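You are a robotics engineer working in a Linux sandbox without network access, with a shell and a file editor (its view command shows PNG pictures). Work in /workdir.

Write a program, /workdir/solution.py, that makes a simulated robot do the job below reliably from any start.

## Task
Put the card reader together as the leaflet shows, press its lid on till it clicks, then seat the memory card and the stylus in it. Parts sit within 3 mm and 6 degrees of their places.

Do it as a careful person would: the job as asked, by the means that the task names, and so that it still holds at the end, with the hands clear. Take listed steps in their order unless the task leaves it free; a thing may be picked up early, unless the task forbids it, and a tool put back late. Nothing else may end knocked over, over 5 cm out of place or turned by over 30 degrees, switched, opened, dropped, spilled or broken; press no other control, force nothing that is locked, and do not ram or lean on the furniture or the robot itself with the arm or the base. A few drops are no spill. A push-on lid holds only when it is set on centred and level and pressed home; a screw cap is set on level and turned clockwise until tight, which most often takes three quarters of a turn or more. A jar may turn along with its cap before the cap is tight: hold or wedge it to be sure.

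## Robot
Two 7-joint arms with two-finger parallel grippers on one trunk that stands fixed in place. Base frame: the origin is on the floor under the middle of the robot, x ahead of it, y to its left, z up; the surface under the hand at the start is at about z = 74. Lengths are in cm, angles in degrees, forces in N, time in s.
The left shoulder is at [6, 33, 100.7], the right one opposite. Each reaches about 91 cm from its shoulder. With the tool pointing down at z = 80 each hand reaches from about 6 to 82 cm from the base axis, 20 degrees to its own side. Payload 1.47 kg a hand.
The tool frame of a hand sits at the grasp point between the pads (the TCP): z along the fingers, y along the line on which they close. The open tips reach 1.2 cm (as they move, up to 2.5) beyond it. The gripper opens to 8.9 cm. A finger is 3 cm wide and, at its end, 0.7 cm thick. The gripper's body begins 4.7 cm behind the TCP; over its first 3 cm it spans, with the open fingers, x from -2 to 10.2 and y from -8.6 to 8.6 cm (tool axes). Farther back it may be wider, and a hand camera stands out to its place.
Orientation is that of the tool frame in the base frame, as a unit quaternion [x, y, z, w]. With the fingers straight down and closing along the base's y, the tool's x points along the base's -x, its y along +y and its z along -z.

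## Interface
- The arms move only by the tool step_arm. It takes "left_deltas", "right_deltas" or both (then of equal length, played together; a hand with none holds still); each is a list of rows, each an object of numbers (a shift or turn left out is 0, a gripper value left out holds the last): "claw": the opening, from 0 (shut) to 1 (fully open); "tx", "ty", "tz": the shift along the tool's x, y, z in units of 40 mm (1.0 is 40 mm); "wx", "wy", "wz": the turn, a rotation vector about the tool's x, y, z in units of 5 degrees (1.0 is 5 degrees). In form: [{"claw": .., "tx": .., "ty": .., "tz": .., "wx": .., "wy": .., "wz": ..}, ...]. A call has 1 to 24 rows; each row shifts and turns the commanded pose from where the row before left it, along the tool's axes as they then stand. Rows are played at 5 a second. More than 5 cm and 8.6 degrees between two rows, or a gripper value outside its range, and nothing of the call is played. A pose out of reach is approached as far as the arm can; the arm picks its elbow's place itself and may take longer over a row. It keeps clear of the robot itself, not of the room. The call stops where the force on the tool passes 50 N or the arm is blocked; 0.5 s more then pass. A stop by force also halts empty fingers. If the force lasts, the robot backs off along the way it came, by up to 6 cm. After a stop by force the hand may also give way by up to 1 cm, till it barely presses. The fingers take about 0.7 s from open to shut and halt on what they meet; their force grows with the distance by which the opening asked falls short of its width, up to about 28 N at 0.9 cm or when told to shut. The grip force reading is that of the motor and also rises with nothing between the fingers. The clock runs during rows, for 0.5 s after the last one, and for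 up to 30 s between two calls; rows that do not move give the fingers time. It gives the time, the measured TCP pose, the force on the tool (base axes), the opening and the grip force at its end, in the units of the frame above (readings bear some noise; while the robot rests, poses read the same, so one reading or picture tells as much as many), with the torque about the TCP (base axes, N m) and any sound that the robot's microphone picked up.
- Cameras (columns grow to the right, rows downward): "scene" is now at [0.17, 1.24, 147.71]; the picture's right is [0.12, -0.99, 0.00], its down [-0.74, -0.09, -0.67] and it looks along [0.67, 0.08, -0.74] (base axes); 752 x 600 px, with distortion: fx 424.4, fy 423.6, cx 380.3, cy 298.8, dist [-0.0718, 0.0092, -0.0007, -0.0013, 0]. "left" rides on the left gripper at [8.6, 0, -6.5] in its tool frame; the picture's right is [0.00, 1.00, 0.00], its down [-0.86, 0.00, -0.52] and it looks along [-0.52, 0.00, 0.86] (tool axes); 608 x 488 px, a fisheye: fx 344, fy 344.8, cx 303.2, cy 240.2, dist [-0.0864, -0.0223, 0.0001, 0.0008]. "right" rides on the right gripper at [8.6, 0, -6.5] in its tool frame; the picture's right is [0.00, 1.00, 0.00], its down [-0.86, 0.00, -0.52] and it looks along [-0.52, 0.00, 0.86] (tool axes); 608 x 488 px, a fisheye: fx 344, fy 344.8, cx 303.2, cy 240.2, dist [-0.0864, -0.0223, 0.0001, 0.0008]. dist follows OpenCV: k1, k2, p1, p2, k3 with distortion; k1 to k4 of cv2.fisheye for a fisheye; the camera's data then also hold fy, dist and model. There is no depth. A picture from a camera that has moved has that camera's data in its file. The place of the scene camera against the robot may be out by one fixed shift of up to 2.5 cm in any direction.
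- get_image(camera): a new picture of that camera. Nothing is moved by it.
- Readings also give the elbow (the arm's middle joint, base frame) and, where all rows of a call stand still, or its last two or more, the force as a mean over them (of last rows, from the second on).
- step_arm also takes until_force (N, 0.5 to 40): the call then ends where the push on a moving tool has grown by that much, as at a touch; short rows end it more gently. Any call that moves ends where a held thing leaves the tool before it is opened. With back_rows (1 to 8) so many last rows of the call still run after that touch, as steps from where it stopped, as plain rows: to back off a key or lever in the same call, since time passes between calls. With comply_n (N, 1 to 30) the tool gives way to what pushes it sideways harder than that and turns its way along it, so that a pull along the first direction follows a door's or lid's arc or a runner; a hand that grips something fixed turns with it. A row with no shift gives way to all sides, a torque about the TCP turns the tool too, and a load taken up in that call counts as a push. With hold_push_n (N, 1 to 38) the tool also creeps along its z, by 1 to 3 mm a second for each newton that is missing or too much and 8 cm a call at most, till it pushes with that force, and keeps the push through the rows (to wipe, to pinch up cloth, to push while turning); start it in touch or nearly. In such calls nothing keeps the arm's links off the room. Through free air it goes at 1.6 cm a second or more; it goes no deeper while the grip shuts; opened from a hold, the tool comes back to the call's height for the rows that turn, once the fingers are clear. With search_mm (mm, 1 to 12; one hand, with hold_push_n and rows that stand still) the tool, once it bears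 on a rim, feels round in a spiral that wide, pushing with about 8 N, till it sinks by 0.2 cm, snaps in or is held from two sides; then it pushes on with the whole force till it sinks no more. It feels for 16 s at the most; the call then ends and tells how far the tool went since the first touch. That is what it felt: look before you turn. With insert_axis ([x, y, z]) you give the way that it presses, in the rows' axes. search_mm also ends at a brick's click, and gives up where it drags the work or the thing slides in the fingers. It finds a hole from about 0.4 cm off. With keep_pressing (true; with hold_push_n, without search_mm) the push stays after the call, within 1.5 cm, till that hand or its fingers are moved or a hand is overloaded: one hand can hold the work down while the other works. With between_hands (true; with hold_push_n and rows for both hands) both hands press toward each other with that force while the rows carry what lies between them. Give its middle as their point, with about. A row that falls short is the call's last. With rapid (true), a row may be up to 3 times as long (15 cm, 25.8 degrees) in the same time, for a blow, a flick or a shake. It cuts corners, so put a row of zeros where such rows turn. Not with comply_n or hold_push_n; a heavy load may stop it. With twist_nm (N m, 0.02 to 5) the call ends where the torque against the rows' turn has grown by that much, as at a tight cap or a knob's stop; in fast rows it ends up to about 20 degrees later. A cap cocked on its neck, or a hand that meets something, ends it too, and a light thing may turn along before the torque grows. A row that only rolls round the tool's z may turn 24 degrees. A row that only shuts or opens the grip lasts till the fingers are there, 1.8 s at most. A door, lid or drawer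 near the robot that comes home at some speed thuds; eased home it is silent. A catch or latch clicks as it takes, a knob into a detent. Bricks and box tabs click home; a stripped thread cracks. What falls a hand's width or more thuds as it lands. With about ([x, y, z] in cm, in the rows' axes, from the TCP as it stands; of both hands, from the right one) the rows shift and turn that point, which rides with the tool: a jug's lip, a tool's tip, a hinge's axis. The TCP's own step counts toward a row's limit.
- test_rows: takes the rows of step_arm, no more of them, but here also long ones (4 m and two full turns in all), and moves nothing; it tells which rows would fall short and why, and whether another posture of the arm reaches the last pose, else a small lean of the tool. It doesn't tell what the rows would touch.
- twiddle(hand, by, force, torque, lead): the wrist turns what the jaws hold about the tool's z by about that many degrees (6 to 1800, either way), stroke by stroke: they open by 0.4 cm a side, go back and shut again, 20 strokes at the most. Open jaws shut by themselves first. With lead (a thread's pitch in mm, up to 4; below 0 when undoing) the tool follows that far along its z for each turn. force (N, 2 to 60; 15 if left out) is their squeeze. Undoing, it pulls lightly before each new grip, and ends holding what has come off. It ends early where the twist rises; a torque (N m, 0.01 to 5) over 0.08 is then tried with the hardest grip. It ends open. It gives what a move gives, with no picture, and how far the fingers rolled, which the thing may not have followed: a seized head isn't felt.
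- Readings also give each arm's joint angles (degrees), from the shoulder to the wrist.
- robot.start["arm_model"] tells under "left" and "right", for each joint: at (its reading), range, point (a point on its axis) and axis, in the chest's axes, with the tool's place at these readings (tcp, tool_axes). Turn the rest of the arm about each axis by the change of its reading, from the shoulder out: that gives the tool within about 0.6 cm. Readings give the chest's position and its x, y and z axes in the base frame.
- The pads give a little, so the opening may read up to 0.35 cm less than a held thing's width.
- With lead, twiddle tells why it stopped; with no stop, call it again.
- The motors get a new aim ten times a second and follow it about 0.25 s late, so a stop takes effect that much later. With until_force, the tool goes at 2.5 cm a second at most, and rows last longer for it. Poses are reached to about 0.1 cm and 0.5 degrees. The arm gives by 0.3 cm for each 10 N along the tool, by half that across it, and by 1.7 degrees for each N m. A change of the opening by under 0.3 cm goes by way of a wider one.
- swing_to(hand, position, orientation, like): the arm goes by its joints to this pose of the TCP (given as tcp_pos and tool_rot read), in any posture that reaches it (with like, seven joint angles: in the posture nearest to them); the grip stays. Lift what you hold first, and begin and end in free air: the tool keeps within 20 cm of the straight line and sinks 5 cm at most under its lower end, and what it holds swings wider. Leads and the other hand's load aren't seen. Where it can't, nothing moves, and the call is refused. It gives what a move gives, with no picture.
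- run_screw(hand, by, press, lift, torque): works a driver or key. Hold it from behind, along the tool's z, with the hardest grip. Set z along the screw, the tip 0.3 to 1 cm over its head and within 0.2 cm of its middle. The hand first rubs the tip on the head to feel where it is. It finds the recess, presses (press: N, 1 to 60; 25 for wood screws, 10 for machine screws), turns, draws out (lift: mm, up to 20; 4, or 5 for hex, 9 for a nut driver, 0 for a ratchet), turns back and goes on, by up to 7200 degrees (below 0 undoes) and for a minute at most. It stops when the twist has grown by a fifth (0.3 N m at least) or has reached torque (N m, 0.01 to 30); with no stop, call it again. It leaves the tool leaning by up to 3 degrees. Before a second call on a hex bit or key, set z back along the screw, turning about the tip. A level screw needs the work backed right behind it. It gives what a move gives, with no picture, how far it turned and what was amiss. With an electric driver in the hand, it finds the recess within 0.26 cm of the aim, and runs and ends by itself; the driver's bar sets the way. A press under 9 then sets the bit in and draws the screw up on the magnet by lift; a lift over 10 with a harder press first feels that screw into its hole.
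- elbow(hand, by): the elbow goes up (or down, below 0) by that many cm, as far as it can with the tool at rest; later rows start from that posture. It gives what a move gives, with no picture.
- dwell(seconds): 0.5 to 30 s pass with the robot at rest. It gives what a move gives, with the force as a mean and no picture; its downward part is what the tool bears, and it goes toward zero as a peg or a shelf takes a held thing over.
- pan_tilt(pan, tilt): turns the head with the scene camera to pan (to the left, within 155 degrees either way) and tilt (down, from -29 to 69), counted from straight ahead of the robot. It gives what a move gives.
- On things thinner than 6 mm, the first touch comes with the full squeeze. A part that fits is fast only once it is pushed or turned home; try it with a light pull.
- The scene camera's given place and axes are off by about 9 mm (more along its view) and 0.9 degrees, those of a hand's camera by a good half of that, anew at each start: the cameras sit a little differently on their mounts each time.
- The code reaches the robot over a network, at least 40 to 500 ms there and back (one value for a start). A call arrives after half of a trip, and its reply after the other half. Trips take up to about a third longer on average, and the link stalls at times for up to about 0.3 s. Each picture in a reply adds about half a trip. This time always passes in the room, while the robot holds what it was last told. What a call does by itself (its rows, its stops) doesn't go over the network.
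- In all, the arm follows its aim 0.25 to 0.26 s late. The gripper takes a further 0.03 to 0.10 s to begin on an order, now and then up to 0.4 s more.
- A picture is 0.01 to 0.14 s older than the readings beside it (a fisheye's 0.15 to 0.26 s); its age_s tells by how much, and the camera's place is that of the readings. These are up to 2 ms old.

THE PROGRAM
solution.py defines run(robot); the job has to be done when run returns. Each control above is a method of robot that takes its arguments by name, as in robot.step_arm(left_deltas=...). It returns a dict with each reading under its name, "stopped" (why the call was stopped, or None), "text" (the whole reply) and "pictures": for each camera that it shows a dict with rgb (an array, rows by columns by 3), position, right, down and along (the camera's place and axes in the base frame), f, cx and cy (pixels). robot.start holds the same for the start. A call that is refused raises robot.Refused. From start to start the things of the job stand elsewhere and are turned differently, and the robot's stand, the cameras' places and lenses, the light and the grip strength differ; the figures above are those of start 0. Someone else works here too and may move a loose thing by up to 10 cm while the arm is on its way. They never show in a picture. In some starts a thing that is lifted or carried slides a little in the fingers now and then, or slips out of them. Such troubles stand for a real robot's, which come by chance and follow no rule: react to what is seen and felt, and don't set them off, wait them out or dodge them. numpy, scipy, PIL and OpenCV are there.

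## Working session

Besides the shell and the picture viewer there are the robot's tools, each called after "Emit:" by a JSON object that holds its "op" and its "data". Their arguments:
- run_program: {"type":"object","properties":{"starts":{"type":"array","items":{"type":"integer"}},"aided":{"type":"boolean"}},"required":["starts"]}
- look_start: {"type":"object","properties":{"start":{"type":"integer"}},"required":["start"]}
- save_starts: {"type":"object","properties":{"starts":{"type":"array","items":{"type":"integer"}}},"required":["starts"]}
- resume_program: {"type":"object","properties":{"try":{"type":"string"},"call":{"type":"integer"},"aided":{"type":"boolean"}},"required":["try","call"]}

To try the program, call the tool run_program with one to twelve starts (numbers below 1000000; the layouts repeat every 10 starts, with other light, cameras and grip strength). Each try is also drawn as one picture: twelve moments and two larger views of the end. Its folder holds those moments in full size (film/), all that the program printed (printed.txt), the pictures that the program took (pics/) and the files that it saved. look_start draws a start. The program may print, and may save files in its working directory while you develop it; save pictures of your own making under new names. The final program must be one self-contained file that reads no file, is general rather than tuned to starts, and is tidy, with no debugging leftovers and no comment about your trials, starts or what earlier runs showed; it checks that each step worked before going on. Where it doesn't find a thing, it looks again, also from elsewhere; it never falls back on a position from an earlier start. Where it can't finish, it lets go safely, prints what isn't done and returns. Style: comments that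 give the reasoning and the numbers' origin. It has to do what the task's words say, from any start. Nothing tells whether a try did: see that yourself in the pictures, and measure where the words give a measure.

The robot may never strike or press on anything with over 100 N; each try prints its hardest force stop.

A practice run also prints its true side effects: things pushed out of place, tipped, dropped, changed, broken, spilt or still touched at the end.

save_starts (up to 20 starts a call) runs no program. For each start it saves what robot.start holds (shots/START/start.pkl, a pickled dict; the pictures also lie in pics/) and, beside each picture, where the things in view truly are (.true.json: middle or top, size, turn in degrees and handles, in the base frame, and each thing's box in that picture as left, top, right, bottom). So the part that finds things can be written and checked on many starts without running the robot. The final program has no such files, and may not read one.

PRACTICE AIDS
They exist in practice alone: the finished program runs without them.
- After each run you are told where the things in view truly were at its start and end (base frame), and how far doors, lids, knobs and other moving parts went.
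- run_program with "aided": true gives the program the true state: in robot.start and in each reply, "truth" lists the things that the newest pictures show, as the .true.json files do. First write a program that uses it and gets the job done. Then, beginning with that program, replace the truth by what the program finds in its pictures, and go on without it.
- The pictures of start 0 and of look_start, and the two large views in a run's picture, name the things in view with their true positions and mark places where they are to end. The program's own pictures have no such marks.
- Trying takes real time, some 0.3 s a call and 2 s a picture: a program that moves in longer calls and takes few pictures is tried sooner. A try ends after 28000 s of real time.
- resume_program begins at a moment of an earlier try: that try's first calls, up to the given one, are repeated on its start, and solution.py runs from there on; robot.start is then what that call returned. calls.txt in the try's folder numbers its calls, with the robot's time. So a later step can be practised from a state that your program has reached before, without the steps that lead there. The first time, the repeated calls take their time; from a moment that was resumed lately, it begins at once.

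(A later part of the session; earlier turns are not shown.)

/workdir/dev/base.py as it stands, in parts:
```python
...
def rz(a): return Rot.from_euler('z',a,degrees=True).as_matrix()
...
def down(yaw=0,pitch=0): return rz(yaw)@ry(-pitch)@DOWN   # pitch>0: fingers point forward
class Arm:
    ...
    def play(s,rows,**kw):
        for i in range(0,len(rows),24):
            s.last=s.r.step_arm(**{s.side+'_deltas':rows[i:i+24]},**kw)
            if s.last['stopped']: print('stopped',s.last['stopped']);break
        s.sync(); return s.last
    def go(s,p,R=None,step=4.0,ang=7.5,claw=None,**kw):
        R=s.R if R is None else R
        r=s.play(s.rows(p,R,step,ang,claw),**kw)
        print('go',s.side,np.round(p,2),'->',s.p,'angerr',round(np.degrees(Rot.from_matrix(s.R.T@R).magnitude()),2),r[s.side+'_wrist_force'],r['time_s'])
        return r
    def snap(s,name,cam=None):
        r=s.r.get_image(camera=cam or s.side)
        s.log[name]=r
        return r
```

Emit:
{"op": "run_program", "data": {"starts": [0], "aided": true}}

```text
start 0: the program ran to its end; ended at 24 s after 26 calls; force stops 0; side effects: none; picture: runs/002_start0/film.png
truly, at the start (base frame, cm): reader shell middle [67.7, -1.1, 74.6], turned -98.0 degrees; circuit board middle [58.3, -1.9, 74.8], turned -156.0 degrees; battery pack middle [53.8, 14.2, 74.9], turned -7.0 degrees; brass sleeve middle [49.3, -4.8, 75.4], turned -64.0 degrees; red button middle [52.3, -0.2, 75.1], turned 164.0 degrees; light pipe middle [68.4, -18.6, 75.2], turned -106.0 degrees; memory card middle [72.0, -13.5, 76.0], turned -90.0 degrees; reader stylus tool middle [68.7, -2.4, 75.6], turned -13.0 degrees; reader lid middle [72.2, 12.4, 75.2], turned -98.0 degrees
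truly, at the end (base frame, cm): reader shell middle [67.7, -1.1, 74.6], turned -98.0 degrees; circuit board middle [58.3, -1.9, 74.8], turned -156.0 degrees; battery pack middle [53.8, 14.2, 74.9], turned -7.0 degrees; brass sleeve middle [49.3, -4.8, 75.4], turned -64.0 degrees; red button middle [52.3, -0.2, 75.1], turned 164.0 degrees; light pipe middle [68.4, -18.6, 75.2], turned -106.0 degrees; memory card middle [72.0, -13.5, 76.0], turned -90.0 degrees; reader stylus tool middle [68.7, -2.4, 75.6], turned -13.0 degrees; reader lid middle [72.2, 12.4, 75.2], turned -98.0 degrees; leaflet middle [90.4, 2.4, 87.3], turned -82.0 degrees; mug middle [102.5, -48.0, 78.7], turned -60.0 degrees
 1.0, 2.4], 'yaw': -106.0, 'tilt': 0, 'foot_top_z': [74.0, 76.4]}, {'name': 'memory card', 'centre': [72.0, -13.5, 76.0], 'size': [2.4, 0.2, 3.2], 'yaw': -90.0, 'tilt': 0, 'foot_top_z': [74.4, 77.6]}, {'name': 'reader stylus tool', 'centre': [68.7, -2.4, 75.6], 'size': [3.9, 2.1, 6.9], 'yaw': -13.0, 'tilt': 79, 'foot_top_z': [73.9, 77.4]}, {'name': 'reader lid', 'centre': [72.2, 12.4, 75.2], 'size': [9.6, 5.6, 2.4], 'yaw': -98.0, 'tilt': 0, 'foot_top_z': [74.0, 76.4]}]
go left [ 45  40 102] -> [ 44.92  40.06 102.06] angerr 0.11 [0.7, -0.3, 0.0] 1.6
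time_s: 1.6
left_tcp_pos: [44.92, 40.06, 102.06]
left_tool_rot: [0.0, 1.0, -0.001, 0.0]
left_wrist_force: [0.7, -0.3, 0.0]
left_ft_torque: [-0.02, 0.01, 0.0]
left_grip_width: 8.89
left_finger_force: 0.2
left_joint angles: [62.3, -35.9, -57.6, 122.8, -30.0, 79.9, -163.8]
left_elbow: [2.95, 48.21, 126.23]
right_tcp_pos: [44.49, -12.78, 102.63]
right_tool_rot: [0.0, 1.0, 0.0, 0.0]
right_wrist_force: [-0.1, -1.4, -0.2]
right_ft_torque: [0.01, -0.01, 0.0]
right_grip_width: 8.88
right_finger_force: 0.0
right_joint angles: [47.1, -8.9, -18.0, 116.3, -2.9, 72.2, -149.9]
right_elbow: [7.52, -33.78, 130.43]
left joints allow a turn about the tool's z of: [40.0, -360.0]
chest position: [-0.02, -0.0, 100.69]
chest axes: [[1.0, 0.0001, 0.0], [-0.0001, 1.0, 0.0001], [0.0, -0.0001, 1.0]]
head pan, tilt: [6.8, 47.8] dict_keys([])
go right [ 50   0 102] -> [4.9980e+01 9.0000e-02 1.0221e+02] angerr 0.19 [0.1, 0.1, 0.3] 3.0
taken dict_keys(['right'])
go right [ 70  14 100] -> [69.88 14.05 99.7 ] angerr 0.2 [0.3, -1.3, -0.5] 5.2
go right [ 70   0 100] -> [ 7.001e+01 -3.000e-02  9.990e+01] angerr 0.42 [-0.1, 0.4, 0.5] 6.9
go right [70 14 90] -> [70.26 13.96 90.21] angerr 0.33 [-0.2, 0.1, -0.5] 8.7
go right [70  0 90] -> [ 6.979e+01 -8.000e-02  8.999e+01] angerr 0.31 [-0.2, -0.8, 0.1] 10.3
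go right [60  0 95] -> [60.09  0.17 95.  ] angerr 0.26 [0.6, -0.2, -0.7] 13.0
go right [70.7 -1.1 82. ] -> [67.07 -0.97 86.14] angerr 3.36 [0.4, -0.3, -0.5] 14.4
go right [61.3 -1.9 82. ] -> [61.51 -1.98 82.12] angerr 0.29 [1.0, -0.8, -0.5] 15.8
go right [75.2 12.4 82. ] -> [64.89  1.67 82.02] angerr 0.12 [-0.8, -0.4, -0.3] 17.2
go right [56.8 14.2 82. ] -> [58.78 11.   82.11] angerr 0.02 [-0.8, -0.3, 0.4] 18.7
go right [54 -2 82] -> [54.09 -2.03 81.81] angerr 0.16 [0.0, 0.8, 0.8] 21.2
go right [ 69 -18  82] -> [ 69.1 -17.9  82. ] angerr 0.26 [-0.8, -0.2, 0.3] 23.2
go right [ 73 -23  82] -> [ 72.8  -23.03  82.08] angerr 0.29 [-0.6, 0.2, -0.3] 24.3
```

```bash
cd /workdir; ls runs/002_start0 runs/002_start0/pics; cat runs/002_start0/calls.txt | cut -c1-200 | head -8; head -c 1500 runs/002_start0/printed.txt; python3 -c "
import pickle,cv2,numpy as np
L=pickle.load(open('runs/002_start0/log.pkl','rb'))
g=lambda n:L[n]['pictures']['right']['rgb'][::-1,::-1,::-1]
print(L['lid'].keys(), L['lid'].get('truth'))
cv2.imwrite('v/a.png',np.vstack([np.hstack([g('leaf0'),g('leaf1')]),np.hstack([g('leaf2'),g('leaf3')])]))
cv2.imwrite('v/b.png',np.vstack([np.hstack([g('shell'),g('board'),g('bat')]),np.hstack([g('cyl'),g('rack'),g('sty')])]))
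"
```

```text
runs/002_start0:
calls.txt
film
film.png
log.pkl
pics
printed.txt
solution.py

runs/002_start0/pics:
000_left.json
000_left.png
000_right.json
000_right.png
000_scene.json
000_scene.png
003_right.json
003_right.png
006_right.json
006_right.png
008_right.json
008_right.png
010_right.json
010_right.png
013_right.json
013_right.png
016_right.json
016_right.png
019_right.json
019_right.png
021_right.json
021_right.png
023_right.json
023_right.png
026_right.json
026_right.png
028_right.json
028_right.png
030_right.json
030_right.png
1 1.6 s step_arm
2 3.0 s step_arm
3 3.1 s get_image
4 5.2 s step_arm
5 5.3 s get_image
6 6.9 s step_arm
7 7.0 s get_image
8 8.7 s step_arm
dict_keys(['stopped', 'text', 'time_s', 'left_tcp_pos', 'left_tool_rot', 'left_wrist_force', 'left_ft_torque', 'left_grip_width', 'left_finger_force', 'left_joint angles', 'left_elbow', 'right_tcp_pos', 'right_tool_rot', 'right_wrist_force', 'right_ft_torque', 'right_grip_width', 'right_finger_force', 'right_joint angles', 'right_elbow', 'chest position', 'chest axes', 'head pan, tilt', 'truth', 'pictures', 'arm_model'])
[{'name': 'reader shell', 'centre': [67.7, -1.1, 74.6], 'size': [9.6, 5.6, 1.3], 'yaw': -98.0, 'tilt': 0, 'foot_top_z': [74.0, 75.3]}, {'name': 'circuit board', 'centre': [58.3, -1.9, 74.8], 'size': [5.5, 4.3, 1.6], 'yaw': -156.0, 'tilt': 0, 'foot_top_z': [74.0, 75.6]}, {'name': 'battery pack', 'centre': [53.8, 14.2, 74.9], 'size': [2.4, 2.8, 1.8], 'yaw': -7.0, 'tilt': 0, 'foot_top_z': [74.0, 75.8]}, {'name': 'brass sleeve', 'centre': [49.3, -4.8, 75.4], 'size': [1.1, 1.1, 2.8], 'yaw': -64.0, 'tilt': 0, 'foot_top_z': [74.0, 76.8]}, {'name': 'red button', 'centre': [52.3, -0.2, 75.1], 'size': [1.3, 1.3, 2.2], 'yaw': 164.0, 'tilt': 0, 'foot_top_z': [74.0, 76.2]}, {'name': 'light pipe',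 'centre': [68.4, -18.6, 75.2], 'size': [1.0, 1.0, 2.4], 'yaw': -106.0, 'tilt': 0, 'foot_top_z': [74.0, 76.4]}, {'name': 'memory card', 'centre': [72.0, -13.5, 76.0], 'size': [2.4, 0.2, 3.2], 'yaw': -90.0, 'tilt': 0, 'foot_top_z': [74.4, 77.6]}, {'name': 'reader stylus tool', 'centre': [68.7, -2.4, 75.6], 'size': [3.9, 2.1, 6.9], 'yaw': -13.0, 'tilt': 79, 'foot_top_z': [73.9, 77.4dict_keys(['stopped', 'text', 'taken', 'truth', 'pictures']) [{'name': 'reader shell', 'centre': [67.7, -1.1, 74.6], 'size': [9.6, 5.6, 1.3], 'yaw': -98.0, 'tilt': 0, 'foot_top_z': [74.0, 75.3]}, {'name': 'circuit board', 'centre': [58.3, -1.9, 74.8], 'size': [5.5, 4.3, 1.6], 'yaw': -156.0, 'tilt': 0, 'foot_top_z': [74.0, 75.6]}, {'name': 'battery pack', 'centre': [53.8, 14.2, 74.9], 'size': [2.4, 2.8, 1.8], 'yaw': -7.0, 'tilt': 0, 'foot_top_z': [74.0, 75.8]}, {'name': 'brass sleeve', 'centre': [49.3, -4.8, 75.4], 'size': [1.1, 1.1, 2.8], 'yaw': -64.0, 'tilt': 0, 'foot_top_z': [74.0, 76.8]}, {'name': 'red button', 'centre': [52.3, -0.2, 75.1], 'size': [1.3, 1.3, 2.2], 'yaw': 164.0, 'tilt': 0, 'foot_top_z': [74.0, 76.2]}, {'name': 'light pipe', 'centre': [68.4, -18.6, 75.2], 'size': [1.0, 1.0, 2.4], 'yaw': -106.0, 'tilt': 0, 'foot_top_z': [74.0, 76.4]}, {'name': 'memory card', 'centre': [72.0, -13.5, 76.0], 'size': [2.4, 0.2, 3.2], 'yaw': -90.0, 'tilt': 0, 'foot_top_z': [74.4, 77.6]}, {'name': 'reader stylus tool', 'centre': [68.7, -2.4, 75.6], 'size': [3.9, 2.1, 6.9], 'yaw': -13.0, 'tilt': 79, 'foot_top_z': [73.9, 77.4]}, {'name': 'reader lid', 'centre': [72.2, 12.4, 75.2], 'size': [9.6, 5.6, 2.4], 'yaw': -98.0, 'tilt': 0, 'foot_top_z': [74.0, 76.4]}, {'name': 'leaflet', 'centre': [90.4, 2.4, 87.3], 'size': [42.0, 19.3, 26.5], 'yaw': -82.0, 'tilt': 0, 'foot_top_z': [74.0, 100.5]}]
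```

View /workdir/v/a.png

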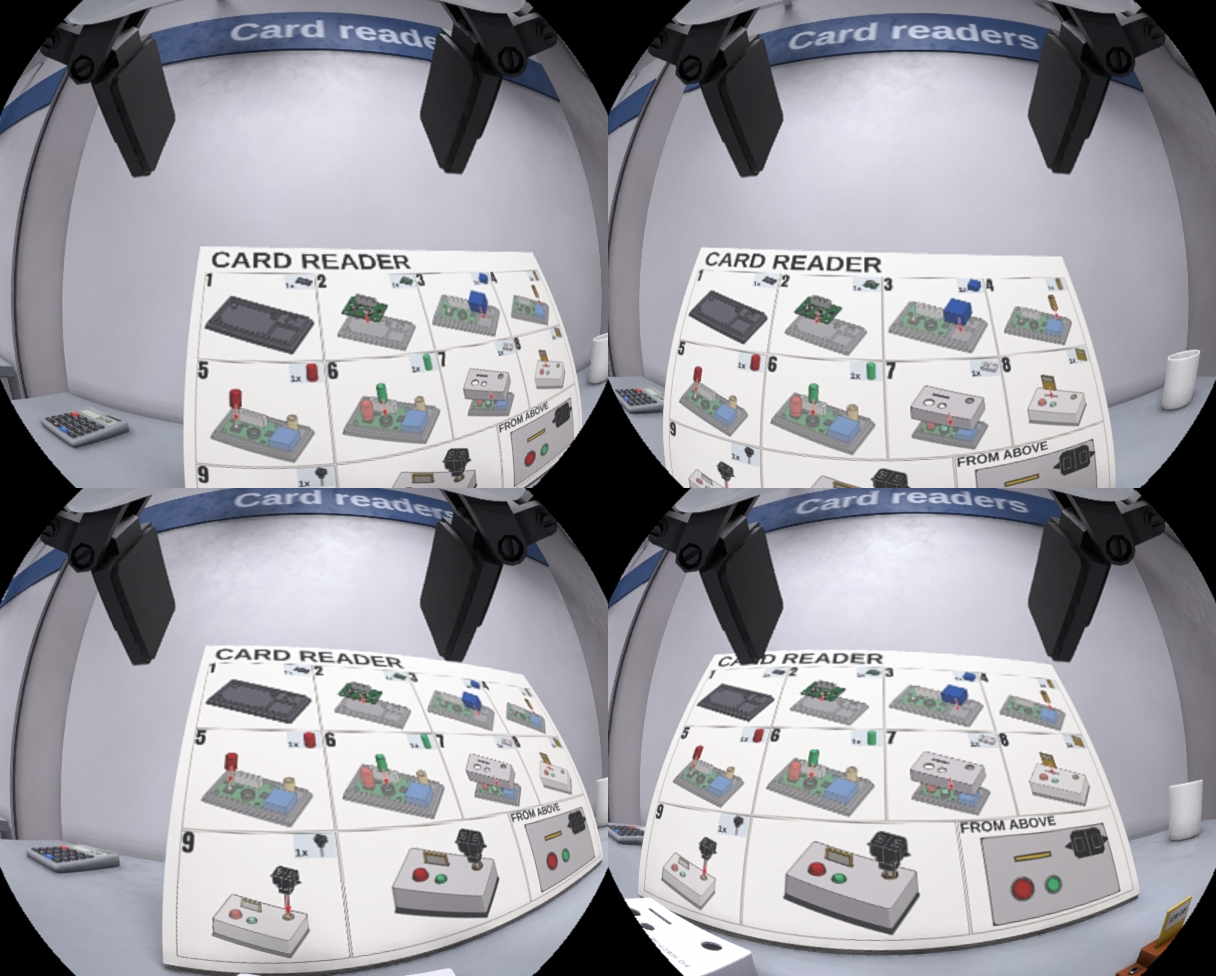

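View /workdir/v/b.png

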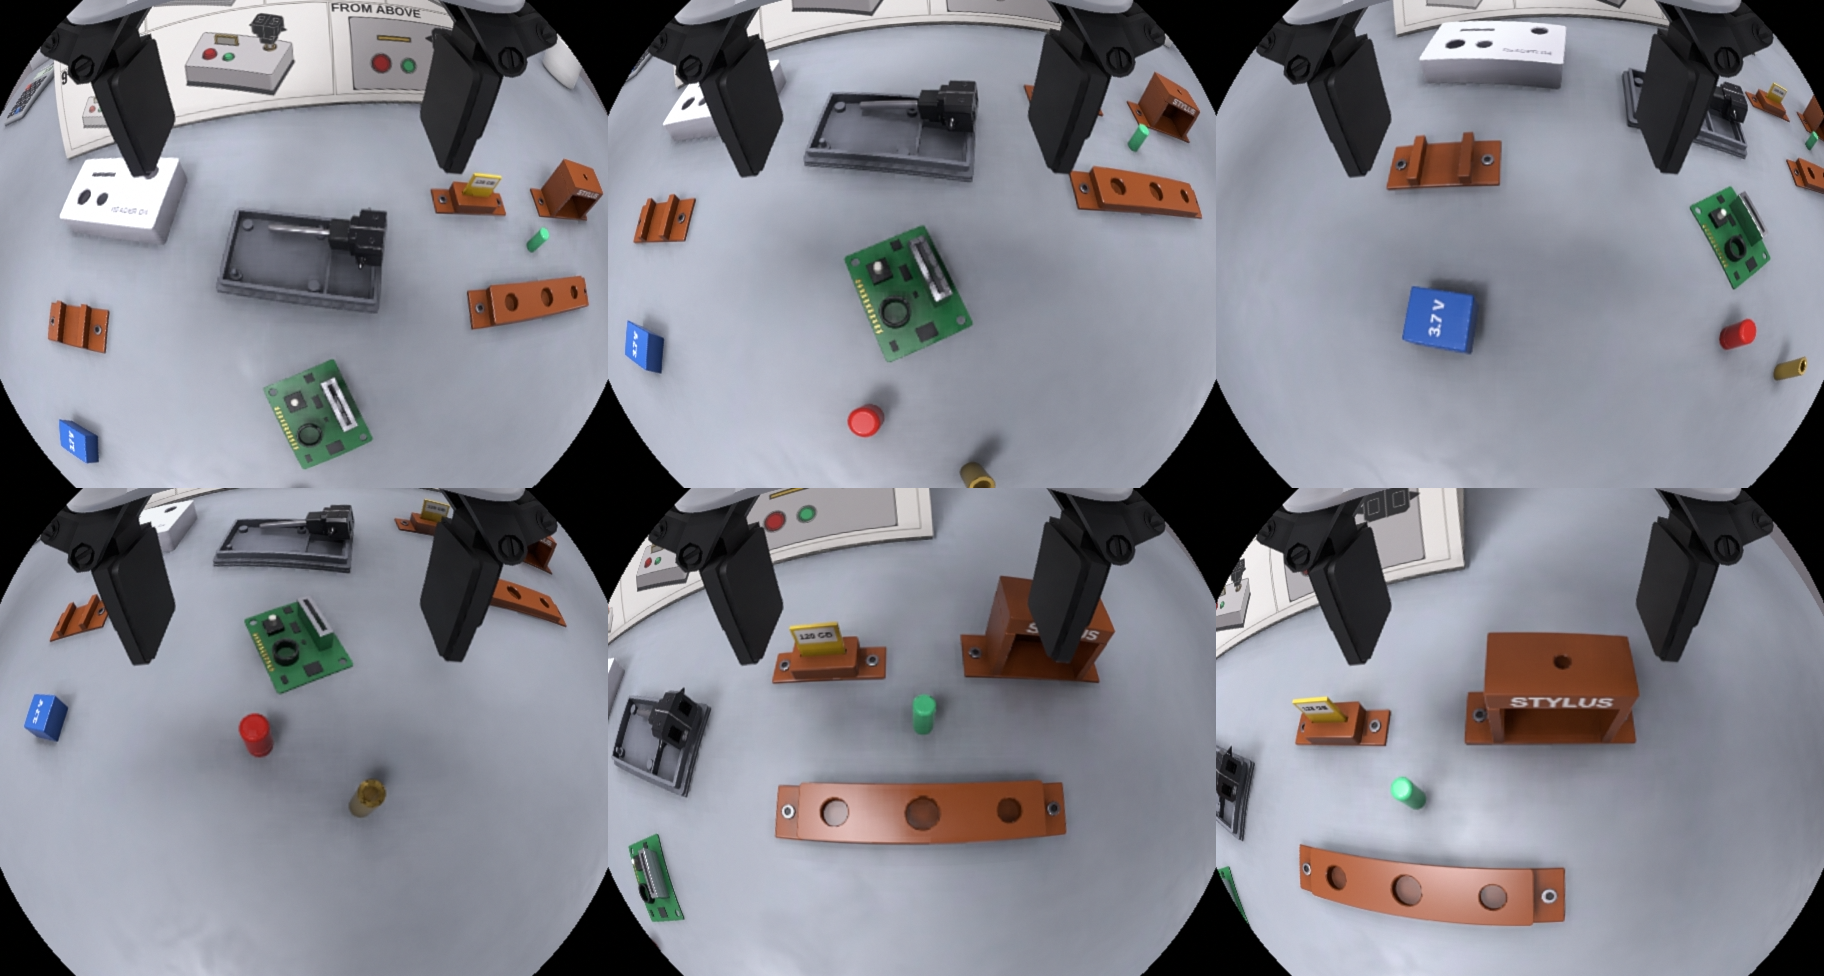

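View /workdir/runs/002_start0/film.png

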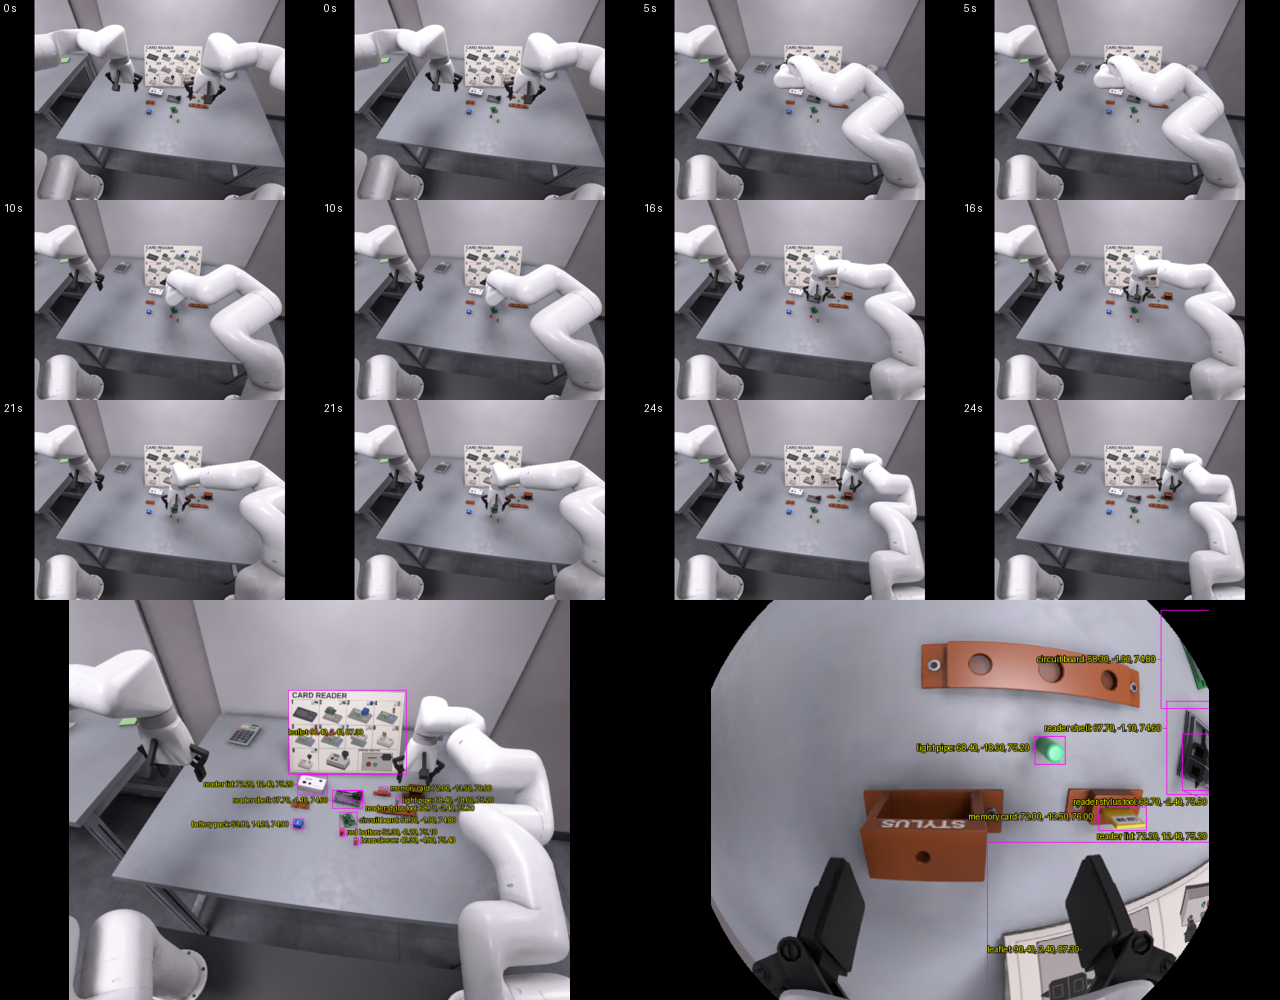

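```bash
cd /workdir; cat >> dev/base.py <<'EOF'
CAMP=np.array([8.6,0,-6.5])
def view_pose(target,yaw,pitch,elev,dist):
    """camera sees target from elevation elev (90 = straight down) at dist"""
    R=down(yaw,pitch)
    cam=np.array(target,float)+rz(yaw)@np.array([-np.cos(np.radians(elev)),0,np.sin(np.radians(elev))])*dist
    return cam-R@CAMP,R
def turn_to(A,p,yaw0,yaw1,pitch):
    n=int(abs(yaw1-yaw0)//120)+1; p0=A.p.copy()
    for i in range(1,n+1):
        A.go(p0+(np.array(p)-p0)*i/n,down(yaw0+(yaw1-yaw0)*i/n,pitch))
def ring(A,name,t,views,y0=0,safe=88):
    for i,(yaw,pitch,elev,dist) in enumerate(views):
        p,R=view_pose(t,yaw,pitch,elev,dist)
        A.go([A.p[0],A.p[1],max(safe,A.p[2])])
        turn_to(A,[p[0],p[1],max(safe,p[2])],y0,yaw,pitch); y0=yaw
        A.go(p,R); A.play([{}]*2)
        A.snap('%s_%d'%(name,i))
    A.go([A.p[0],A.p[1],max(safe,A.p[2])])
    return y0
EOF
cat > dev/e2.py <<'EOF'
def run(robot):
    log={}
    R=Arm(robot,'right',log);L=Arm(robot,'left',log)
    L.go([40,45,102])
    # finger depth against opening
    R.go([35,-25,80],down())
    for c in (1,.8,.6,.4,.2,.1,0):
        R.play([dict(claw=c)]*3)
        R.snap('fing%g'%c)
        R.go([35,-25,77.2],down())
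        r=R.play([dict(tz=.025)]*24,until_force=2)
        print('touch',c,r['right_grip_width'],r['right_tcp_pos'],r['right_wrist_force'],r['stopped'])
        if c==1: print(r['text'])
        R.go([35,-25,80],down())
    R.play([dict(claw=1)]*3)
    t=[44.7,-11.9,74.6]
    y=ring(R,'shell',t,[(-12,0,80,9.5),(-12,30,40,9),(33,15,55,9),(78,0,80,9.5),(78,30,40,9),(123,15,55,9),(168,0,80,9.5),(168,25,45,9),(258,0,80,9.5),(258,25,45,9)])
    turn_to(R,[40,-40,100],y,0,0)
    t=[50.9,16.5,75.6]
    y=ring(L,'lid',t,[(18,0,85,10),(18,35,30,9),(63,15,55,10),(108,0,85,10),(108,35,30,10),(198,0,85,10),(198,20,45,10),(288,25,40,10)])
    pickle.dump(log,open('log.pkl','wb'))
EOF
cat dev/base.py dev/e2.py > solution.py
```

```text
(no output)
```

Emit:
{"op": "run_program", "data": {"starts": [7], "aided": true}}

```text
start 7: the program ran to its end; ended at 198 s after 133 calls; force stops 0; side effects: none; picture: runs/003_start7/film.png
truly, at the start (base frame, cm): reader shell middle [44.7, -11.9, 74.6], turned 78.0 degrees; circuit board middle [70.4, 5.5, 74.8], turned -146.0 degrees; battery pack middle [58.3, 6.6, 74.9], turned 120.0 degrees; brass sleeve middle [67.4, -4.6, 75.4], turned 93.0 degrees; red button middle [72.7, 11.3, 75.1], turned 18.0 degrees; light pipe middle [58.7, -6.4, 75.2], turned 32.0 degrees; memory card middle [72.0, -13.5, 76.0], turned -90.0 degrees; reader stylus tool middle [85.6, -24.5, 75.0], turned 28.0 degrees; reader lid middle [50.9, 16.5, 75.2], turned -72.0 degrees
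truly, at the end (base frame, cm): reader shell middle [44.7, -11.9, 74.6], turned 78.0 degrees; circuit board middle [70.4, 5.5, 74.8], turned -146.0 degrees; battery pack middle [58.3, 6.6, 74.9], turned 120.0 degrees; brass sleeve middle [67.4, -4.6, 75.4], turned 93.0 degrees; red button middle [72.7, 11.3, 75.1], turned 18.0 degrees; light pipe middle [58.7, -6.4, 75.2], turned 32.0 degrees; memory card middle [72.0, -13.5, 76.0], turned -90.0 degrees; reader stylus tool middle [85.6, -24.5, 75.0], turned 28.0 degrees; reader lid middle [50.9, 16.5, 75.2], turned -72.0 degrees; leaflet middle [93.2, -1.8, 87.3], turned -83.0 degrees
[ 43.88 -15.92  88.08] angerr 0.38 [0.0, 0.5, 0.3] 129.1
go right [ 42.59 -23.95  92.05] -> [ 42.53 -23.83  91.9 ] angerr 0.37 [-0.1, -0.6, 0.3] 132.4
go right [ 41.29 -31.97  96.03] -> [ 41.23 -32.09  96.04] angerr 0.33 [-0.4, -0.5, 0.4] 135.6
go right [ 40. -40. 100.] -> [ 40.15 -39.83  99.84] angerr 0.38 [-0.2, 0.1, -0.8] 138.9
go left [ 39.86  45.07 101.88] -> [ 39.94  45.1  101.92] angerr 0.16 [-0.1, -0.3, -0.7] 139.9
go left [58.25 18.89 88.  ] -> [58.24 19.   88.05] angerr 0.35 [0.0, 0.5, -0.3] 142.6
go left [58.25 18.89 79.06] -> [58.35 18.76 79.16] angerr 0.35 [-0.1, -0.1, 0.2] 144.2
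go left [58.36 18.81 88.  ] -> [58.12 18.73 87.95] angerr 0.11 [0.1, 0.5, 0.2] 147.5
go left [53.73 17.42 88.  ] -> [53.8  17.41 87.75] angerr 0.29 [-0.1, 0.1, -0.6] 149.5
go left [53.73 17.42 79.71] -> [53.82 17.45 79.78] angerr 0.02 [0.1, 0.4, -0.2] 151.1
go left [53.79 17.43 88.  ] -> [53.74 17.3  88.12] angerr 0.11 [-0.2, -1.3, 0.4] 154.3
go left [52.83 20.29 88.  ] -> [52.97 20.37 87.95] angerr 0.28 [-0.4, -0.6, 0.2] 156.6
go left [52.83 20.29 79.74] -> [52.77 20.57 79.89] angerr 0.2 [0.4, -1.0, -0.4] 158.3
go left [52.77 20.57 88.  ] -> [52.89 20.52 87.78] angerr 0.11 [0.7, 0.4, 0.3] 161.6
go left [48.51 23.85 88.  ] -> [48.61 23.83 88.07] angerr 0.21 [-0.2, 0.1, 1.6] 163.9
go left [48.51 23.85 79.06] -> [48.25 23.65 79.15] angerr 0.29 [-0.8, -0.1, -0.1] 165.3
go left [48.22 23.66 88.  ] -> [48.34 23.82 87.79] angerr 0.0 [0.6, -0.3, -0.6] 168.6
go left [50.25 18.51 88.  ] -> [50.15 18.54 88.12] angerr 0.14 [-0.4, 0.3, -0.2] 170.5
go left [50.25 18.51 80.21] -> [50.19 18.37 79.99] angerr 0.27 [-0.6, -0.4, -0.1] 171.8
go left [50.1  18.38 88.  ] -> [50.17 18.23 88.3 ] angerr 0.19 [0.3, -0.4, 0.5] 175.3
go left [43.55 14.11 88.  ] -> [43.75 14.28 87.93] angerr 0.33 [-0.1, 0.2, -0.7] 178.7
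go left [43.55 14.11 79.06] -> [43.51 14.05 79.22] angerr 0.17 [-0.3, 0.4, -0.2] 180.2
go left [43.45 13.99 88.  ] -> [43.53 14.19 87.78] angerr 0.2 [-0.4, 0.8, -0.8] 183.4
go left [47.82 15.5  88.  ] -> [47.73 15.43 87.96] angerr 0.39 [-0.9, 0.1, -0.7] 185.2
go left [47.82 15.5  79.5 ] -> [47.79 15.29 79.4 ] angerr 0.56 [0.0, 0.0, -0.5] 186.7
go left [47.8  15.34 88.  ] -> [47.72 15.32 88.15] angerr 0.16 [0.4, -0.1, 0.0] 189.9
go left [51.79 13.76 88.  ] -> [51.91 13.91 87.86] angerr 0.22 [0.3, 0.2, 0.7] 193.4
go left [51.79 13.76 79.77] -> [51.89 13.97 79.69] angerr 0.26 [0.1, 0.4, -0.1] 194.8
go left [51.87 13.97 88.  ] -> [51.85 14.06 87.95] angerr 0.0 [-0.3, -0.1, 0.7] 198.0
```

```bash
cd /workdir; d=$(ls -d runs/* | tail -1); echo $d; grep -v '^go' $d/printed.txt | cut -c1-200
```

```text
runs/003_start7
stopped stopped in row 24 (right hand): the force on the tool changed by as much as was asked; the commanded pose now lies on the row's line, as far along as the tool got
touch 1 8.88 [34.85, -25.05, 75.24] [-0.8, -0.1, 1.5] stopped in row 24 (right hand): the force on the tool changed by as much as was asked; the commanded pose now lies on the row's line, as far along
time_s: 12.9
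left_tcp_pos: [39.94, 45.09, 101.92]
left_tool_rot: [0.0, 1.0, 0.0, 0.0]
left_wrist_force: [-0.2, 0.0, 0.0]
left_ft_torque: [0.01, 0.04, 0.02]
left_grip_width: 8.86
left_finger_force: 0.0
left_joint angles: [51.2, -45.0, -52.4, 128.4, -34.3, 84.2, -167.4]
left_elbow: [-2.49, 50.04, 123.64]
right_tcp_pos: [34.85, -25.05, 75.24]
right_tool_rot: [0.0, 1.0, 0.0, 0.0]
right_wrist_force: [-0.8, -0.1, 1.5]
right_ft_torque: [0.06, 0.01, 0.02]
right_grip_width: 8.88
right_finger_force: 0.1
right_joint angles: [97.0, -13.4, -90.4, 161.7, -37.4, 22.5, -138.2]
right_elbow: [12.2, -39.18, 128.8]
right joints allow a turn about the tool's z of: [330.0, -60.0]
chest position: [-0.01, -0.01, 100.69]
chest axes: [[1.0, 0.0, 0.0], [0.0, 1.0, 0.0], [0.0, 0.0, 1.0]]
head pan, tilt: [6.5, 52.8]
stopped in row 24 (right hand): the force on the tool changed by as much as was asked; the commanded pose now lies on the row's line, as far along as the tool got
stopped stopped in row 17 (right hand): the force on the tool changed by as much as was asked; the commanded pose now lies on the row's line, as far along as the tool got
touch 0.8 7.1 [35.0, -25.29, 75.83] [0.5, 0.1, 0.7] stopped in row 17 (right hand): the force on the tool changed by as much as was asked; the commanded pose now lies on the row's line, as far along a
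stopped stopped in row 10 (right hand): the force on the tool changed by as much as was asked; the commanded pose now lies on the row's line, as far along as the tool got
touch 0.6 5.29 [34.89, -25.11, 76.23] [-0.1, -0.4, 0.0] stopped in row 10 (right hand): the force on the tool changed by as much as was asked; the commanded pose now lies on the row's line, as far alo
stopped stopped in row 11 (right hand): the force on the tool changed by as much as was asked; the commanded pose now lies on the row's line, as far along as the tool got
touch 0.4 3.58 [34.81, -25.16, 76.46] [-0.2, -0.9, 0.0] stopped in row 11 (right hand): the force on the tool changed by as much as was asked; the commanded pose now lies on the row's line, as far alo
stopped stopped in row 9 (right hand): the force on the tool changed by as much as was asked; the commanded pose now lies on the row's line, as far along as the tool got
touch 0.2 1.82 [34.96, -25.03, 76.54] [0.4, 0.1, 0.3] stopped in row 9 (right hand): the force on the tool changed by as much as was asked; the commanded pose now lies on the row's line, as far along 
stopped stopped in row 12 (right hand): the force on the tool changed by as much as was asked; the commanded pose now lies on the row's line, as far along as the tool got
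touch 0.1 0.81 [34.88, -24.96, 76.52] [0.2, -0.1, -0.1] stopped in row 12 (right hand): the force on the tool changed by as much as was asked; the commanded pose now lies on the row's line, as far alo
stopped stopped in row 11 (right hand): the force on the tool changed by as much as was asked; the commanded pose now lies on the row's line, as far along as the tool got
touch 0 0.0 [34.84, -24.9, 76.44] [-0.5, -0.4, 1.2] stopped in row 11 (right hand): the force on the tool changed by as much as was asked; the commanded pose now lies on the row's line, as far along a
```

```bash
cd /workdir; d=runs/003_start7; grep '^go right' $d/printed.txt | tail -42 | cut -c1-110 | awk 'NR%3==0'; cat > dev/vis.py <<'EOF'
import numpy as np,cv2,pickle,glob
from scipy.spatial.transform import Rotation as Rot
def rz(a): return Rot.from_euler('z',a,degrees=True).as_matrix()
def pic(r): return list(r['pictures'].values())[0]
def proj(c,P):
    M=np.array([c['right'],c['down'],c['along']]); q=(np.asarray(P,float)-c['position'])@M.T
    r=np.hypot(q[...,0],q[...,1])+1e-12; th=np.arctan2(r,q[...,2]); k=c['dist']
    if c['model']=='fisheye':
        d=th*(1+k[0]*th**2+k[1]*th**4+k[2]*th**6+k[3]*th**8)
        return np.stack([c['f']*d*q[...,0]/r+c['cx'],c['fy']*d*q[...,1]/r+c['cy']],-1)
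    x=q[...,0]/q[...,2];y=q[...,1]/q[...,2];r2=x*x+y*y;g=1+k[0]*r2+k[1]*r2*r2
    return np.stack([c['f']*(x*g+2*k[2]*x*y+k[3]*(r2+2*x*x))+c['cx'],c['fy']*(y*g+k[2]*(r2+2*y*y)+2*k[3]*x*y)+c['cy']],-1)
def gam(im,g): return (255*(im/255.)**g).astype(np.uint8)
def plane(c,o,ex,ey,w,h,s,g=1,grid=True):
    u,v=np.meshgrid((np.arange(int(w*s))+.5)/s-w/2,h/2-(np.arange(int(h*s))+.5)/s)
    P=np.array(o)+u[...,None]*ex+v[...,None]*ey
    m=proj(c,P).astype(np.float32)
    im=gam(cv2.remap(c['rgb'],m[...,0],m[...,1],cv2.INTER_CUBIC)[...,::-1],g).copy()
    if grid:
        for x in range(-int(w/2),int(w/2)+1):
            for y in range(-int(h/2),int(h/2)+1):
                cv2.drawMarker(im,(int((x+w/2)*s),int((h/2-y)*s)),(0,255,255) if x or y else (0,0,255),cv2.MARKER_CROSS,5)
    return im
def zoom(c,t,half,n=600,g=1):
    a=np.array(t)-c['position'];a/=np.linalg.norm(a);ex=np.cross(a,[0,0,1.]) if abs(a[2])<.97 else -c['right']
    ex=ex-a*(a@ex);ex/=np.linalg.norm(ex);ey=np.cross(ex,a)
    return plane(c,t,ex,ey,2*half,1.5*half,n/2/half,g,False)
def sheet(ims,n,f):
    h=max(i.shape[0] for i in ims);w=max(i.shape[1] for i in ims)
    ims=[np.pad(i,((0,h-i.shape[0]),(0,w-i.shape[1]),(0,0))) for i in ims]
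    while len(ims)%n: ims.append(ims[0]*0)
    cv2.imwrite(f,np.vstack([np.hstack(ims[i:i+n]) for i in range(0,len(ims),n)]))
EOF
python3 -c "
import sys;sys.path.insert(0,'dev')
from vis import *
L=pickle.load(open('$d/log.pkl','rb'))
sheet([zoom(pic(L['shell_%d'%i]),[44.7,-11.9,74.6],6,800,.6) for i in (0,1,2,4,5,7)],2,'v/a.png')
sheet([zoom(pic(L['lid_%d'%i]),[50.9,16.5,75.4],6.5,600,1.5) for i in (0,1,2,4,6,7)],3,'v/b.png')
"
```

```text
go right [ 35.  -25.   77.2] -> [ 34.95 -24.84  77.41] angerr 0.28 [0.4, -0.9, -0.1] 41.0
go right [ 35 -25  80] -> [ 35.15 -25.1   79.92] angerr 0.16 [-0.2, -0.7, 0.5] 52.8
go right [ 34.93 -24.83  88.  ] -> [ 35.09 -24.87  88.2 ] angerr 0.16 [0.3, -0.8, -0.2] 63.8
go right [ 51.57 -13.5   88.  ] -> [ 51.62 -13.24  88.16] angerr 0.16 [-0.3, -0.1, -0.5] 70.8
go right [ 48.58 -12.49  88.  ] -> [ 48.44 -12.55  87.88] angerr 0.19 [-0.5, 0.6, -0.3] 77.6
go right [48.6 -9.4 88. ] -> [48.89 -9.29 88.17] angerr 0.0 [0.3, 0.2, 0.7] 84.9
go right [46.3  -5.06 88.  ] -> [46.14 -5.16 88.28] angerr 0.11 [0.4, 0.0, -0.1] 91.9
go right [46.12 -5.99 88.  ] -> [46.12 -6.   87.99] angerr 0.0 [-0.6, 1.0, -0.4] 96.9
go right [46.02 -6.02 88.  ] -> [45.9  -5.99 87.99] angerr 0.0 [0.3, 0.1, -0.3] 101.9
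go right [45.91 -6.   88.  ] -> [45.91 -6.   87.98] angerr 0.0 [0.3, -0.5, 0.6] 107.0
go right [45.91 -6.   88.  ] -> [45.89 -6.01 87.97] angerr 0.11 [-0.3, 0.6, 0.3] 112.1
go right [ 43.23 -18.76  88.  ] -> [ 43.11 -18.92  87.75] angerr 0.25 [-0.2, -0.1, 0.2] 122.6
go right [ 43.89 -15.71  88.  ] -> [ 43.88 -15.92  88.08] angerr 0.38 [0.0, 0.5, 0.3] 129.1
go right [ 40. -40. 100.] -> [ 40.15 -39.83  99.84] angerr 0.38 [-0.2, 0.1, -0.8] 138.9
```

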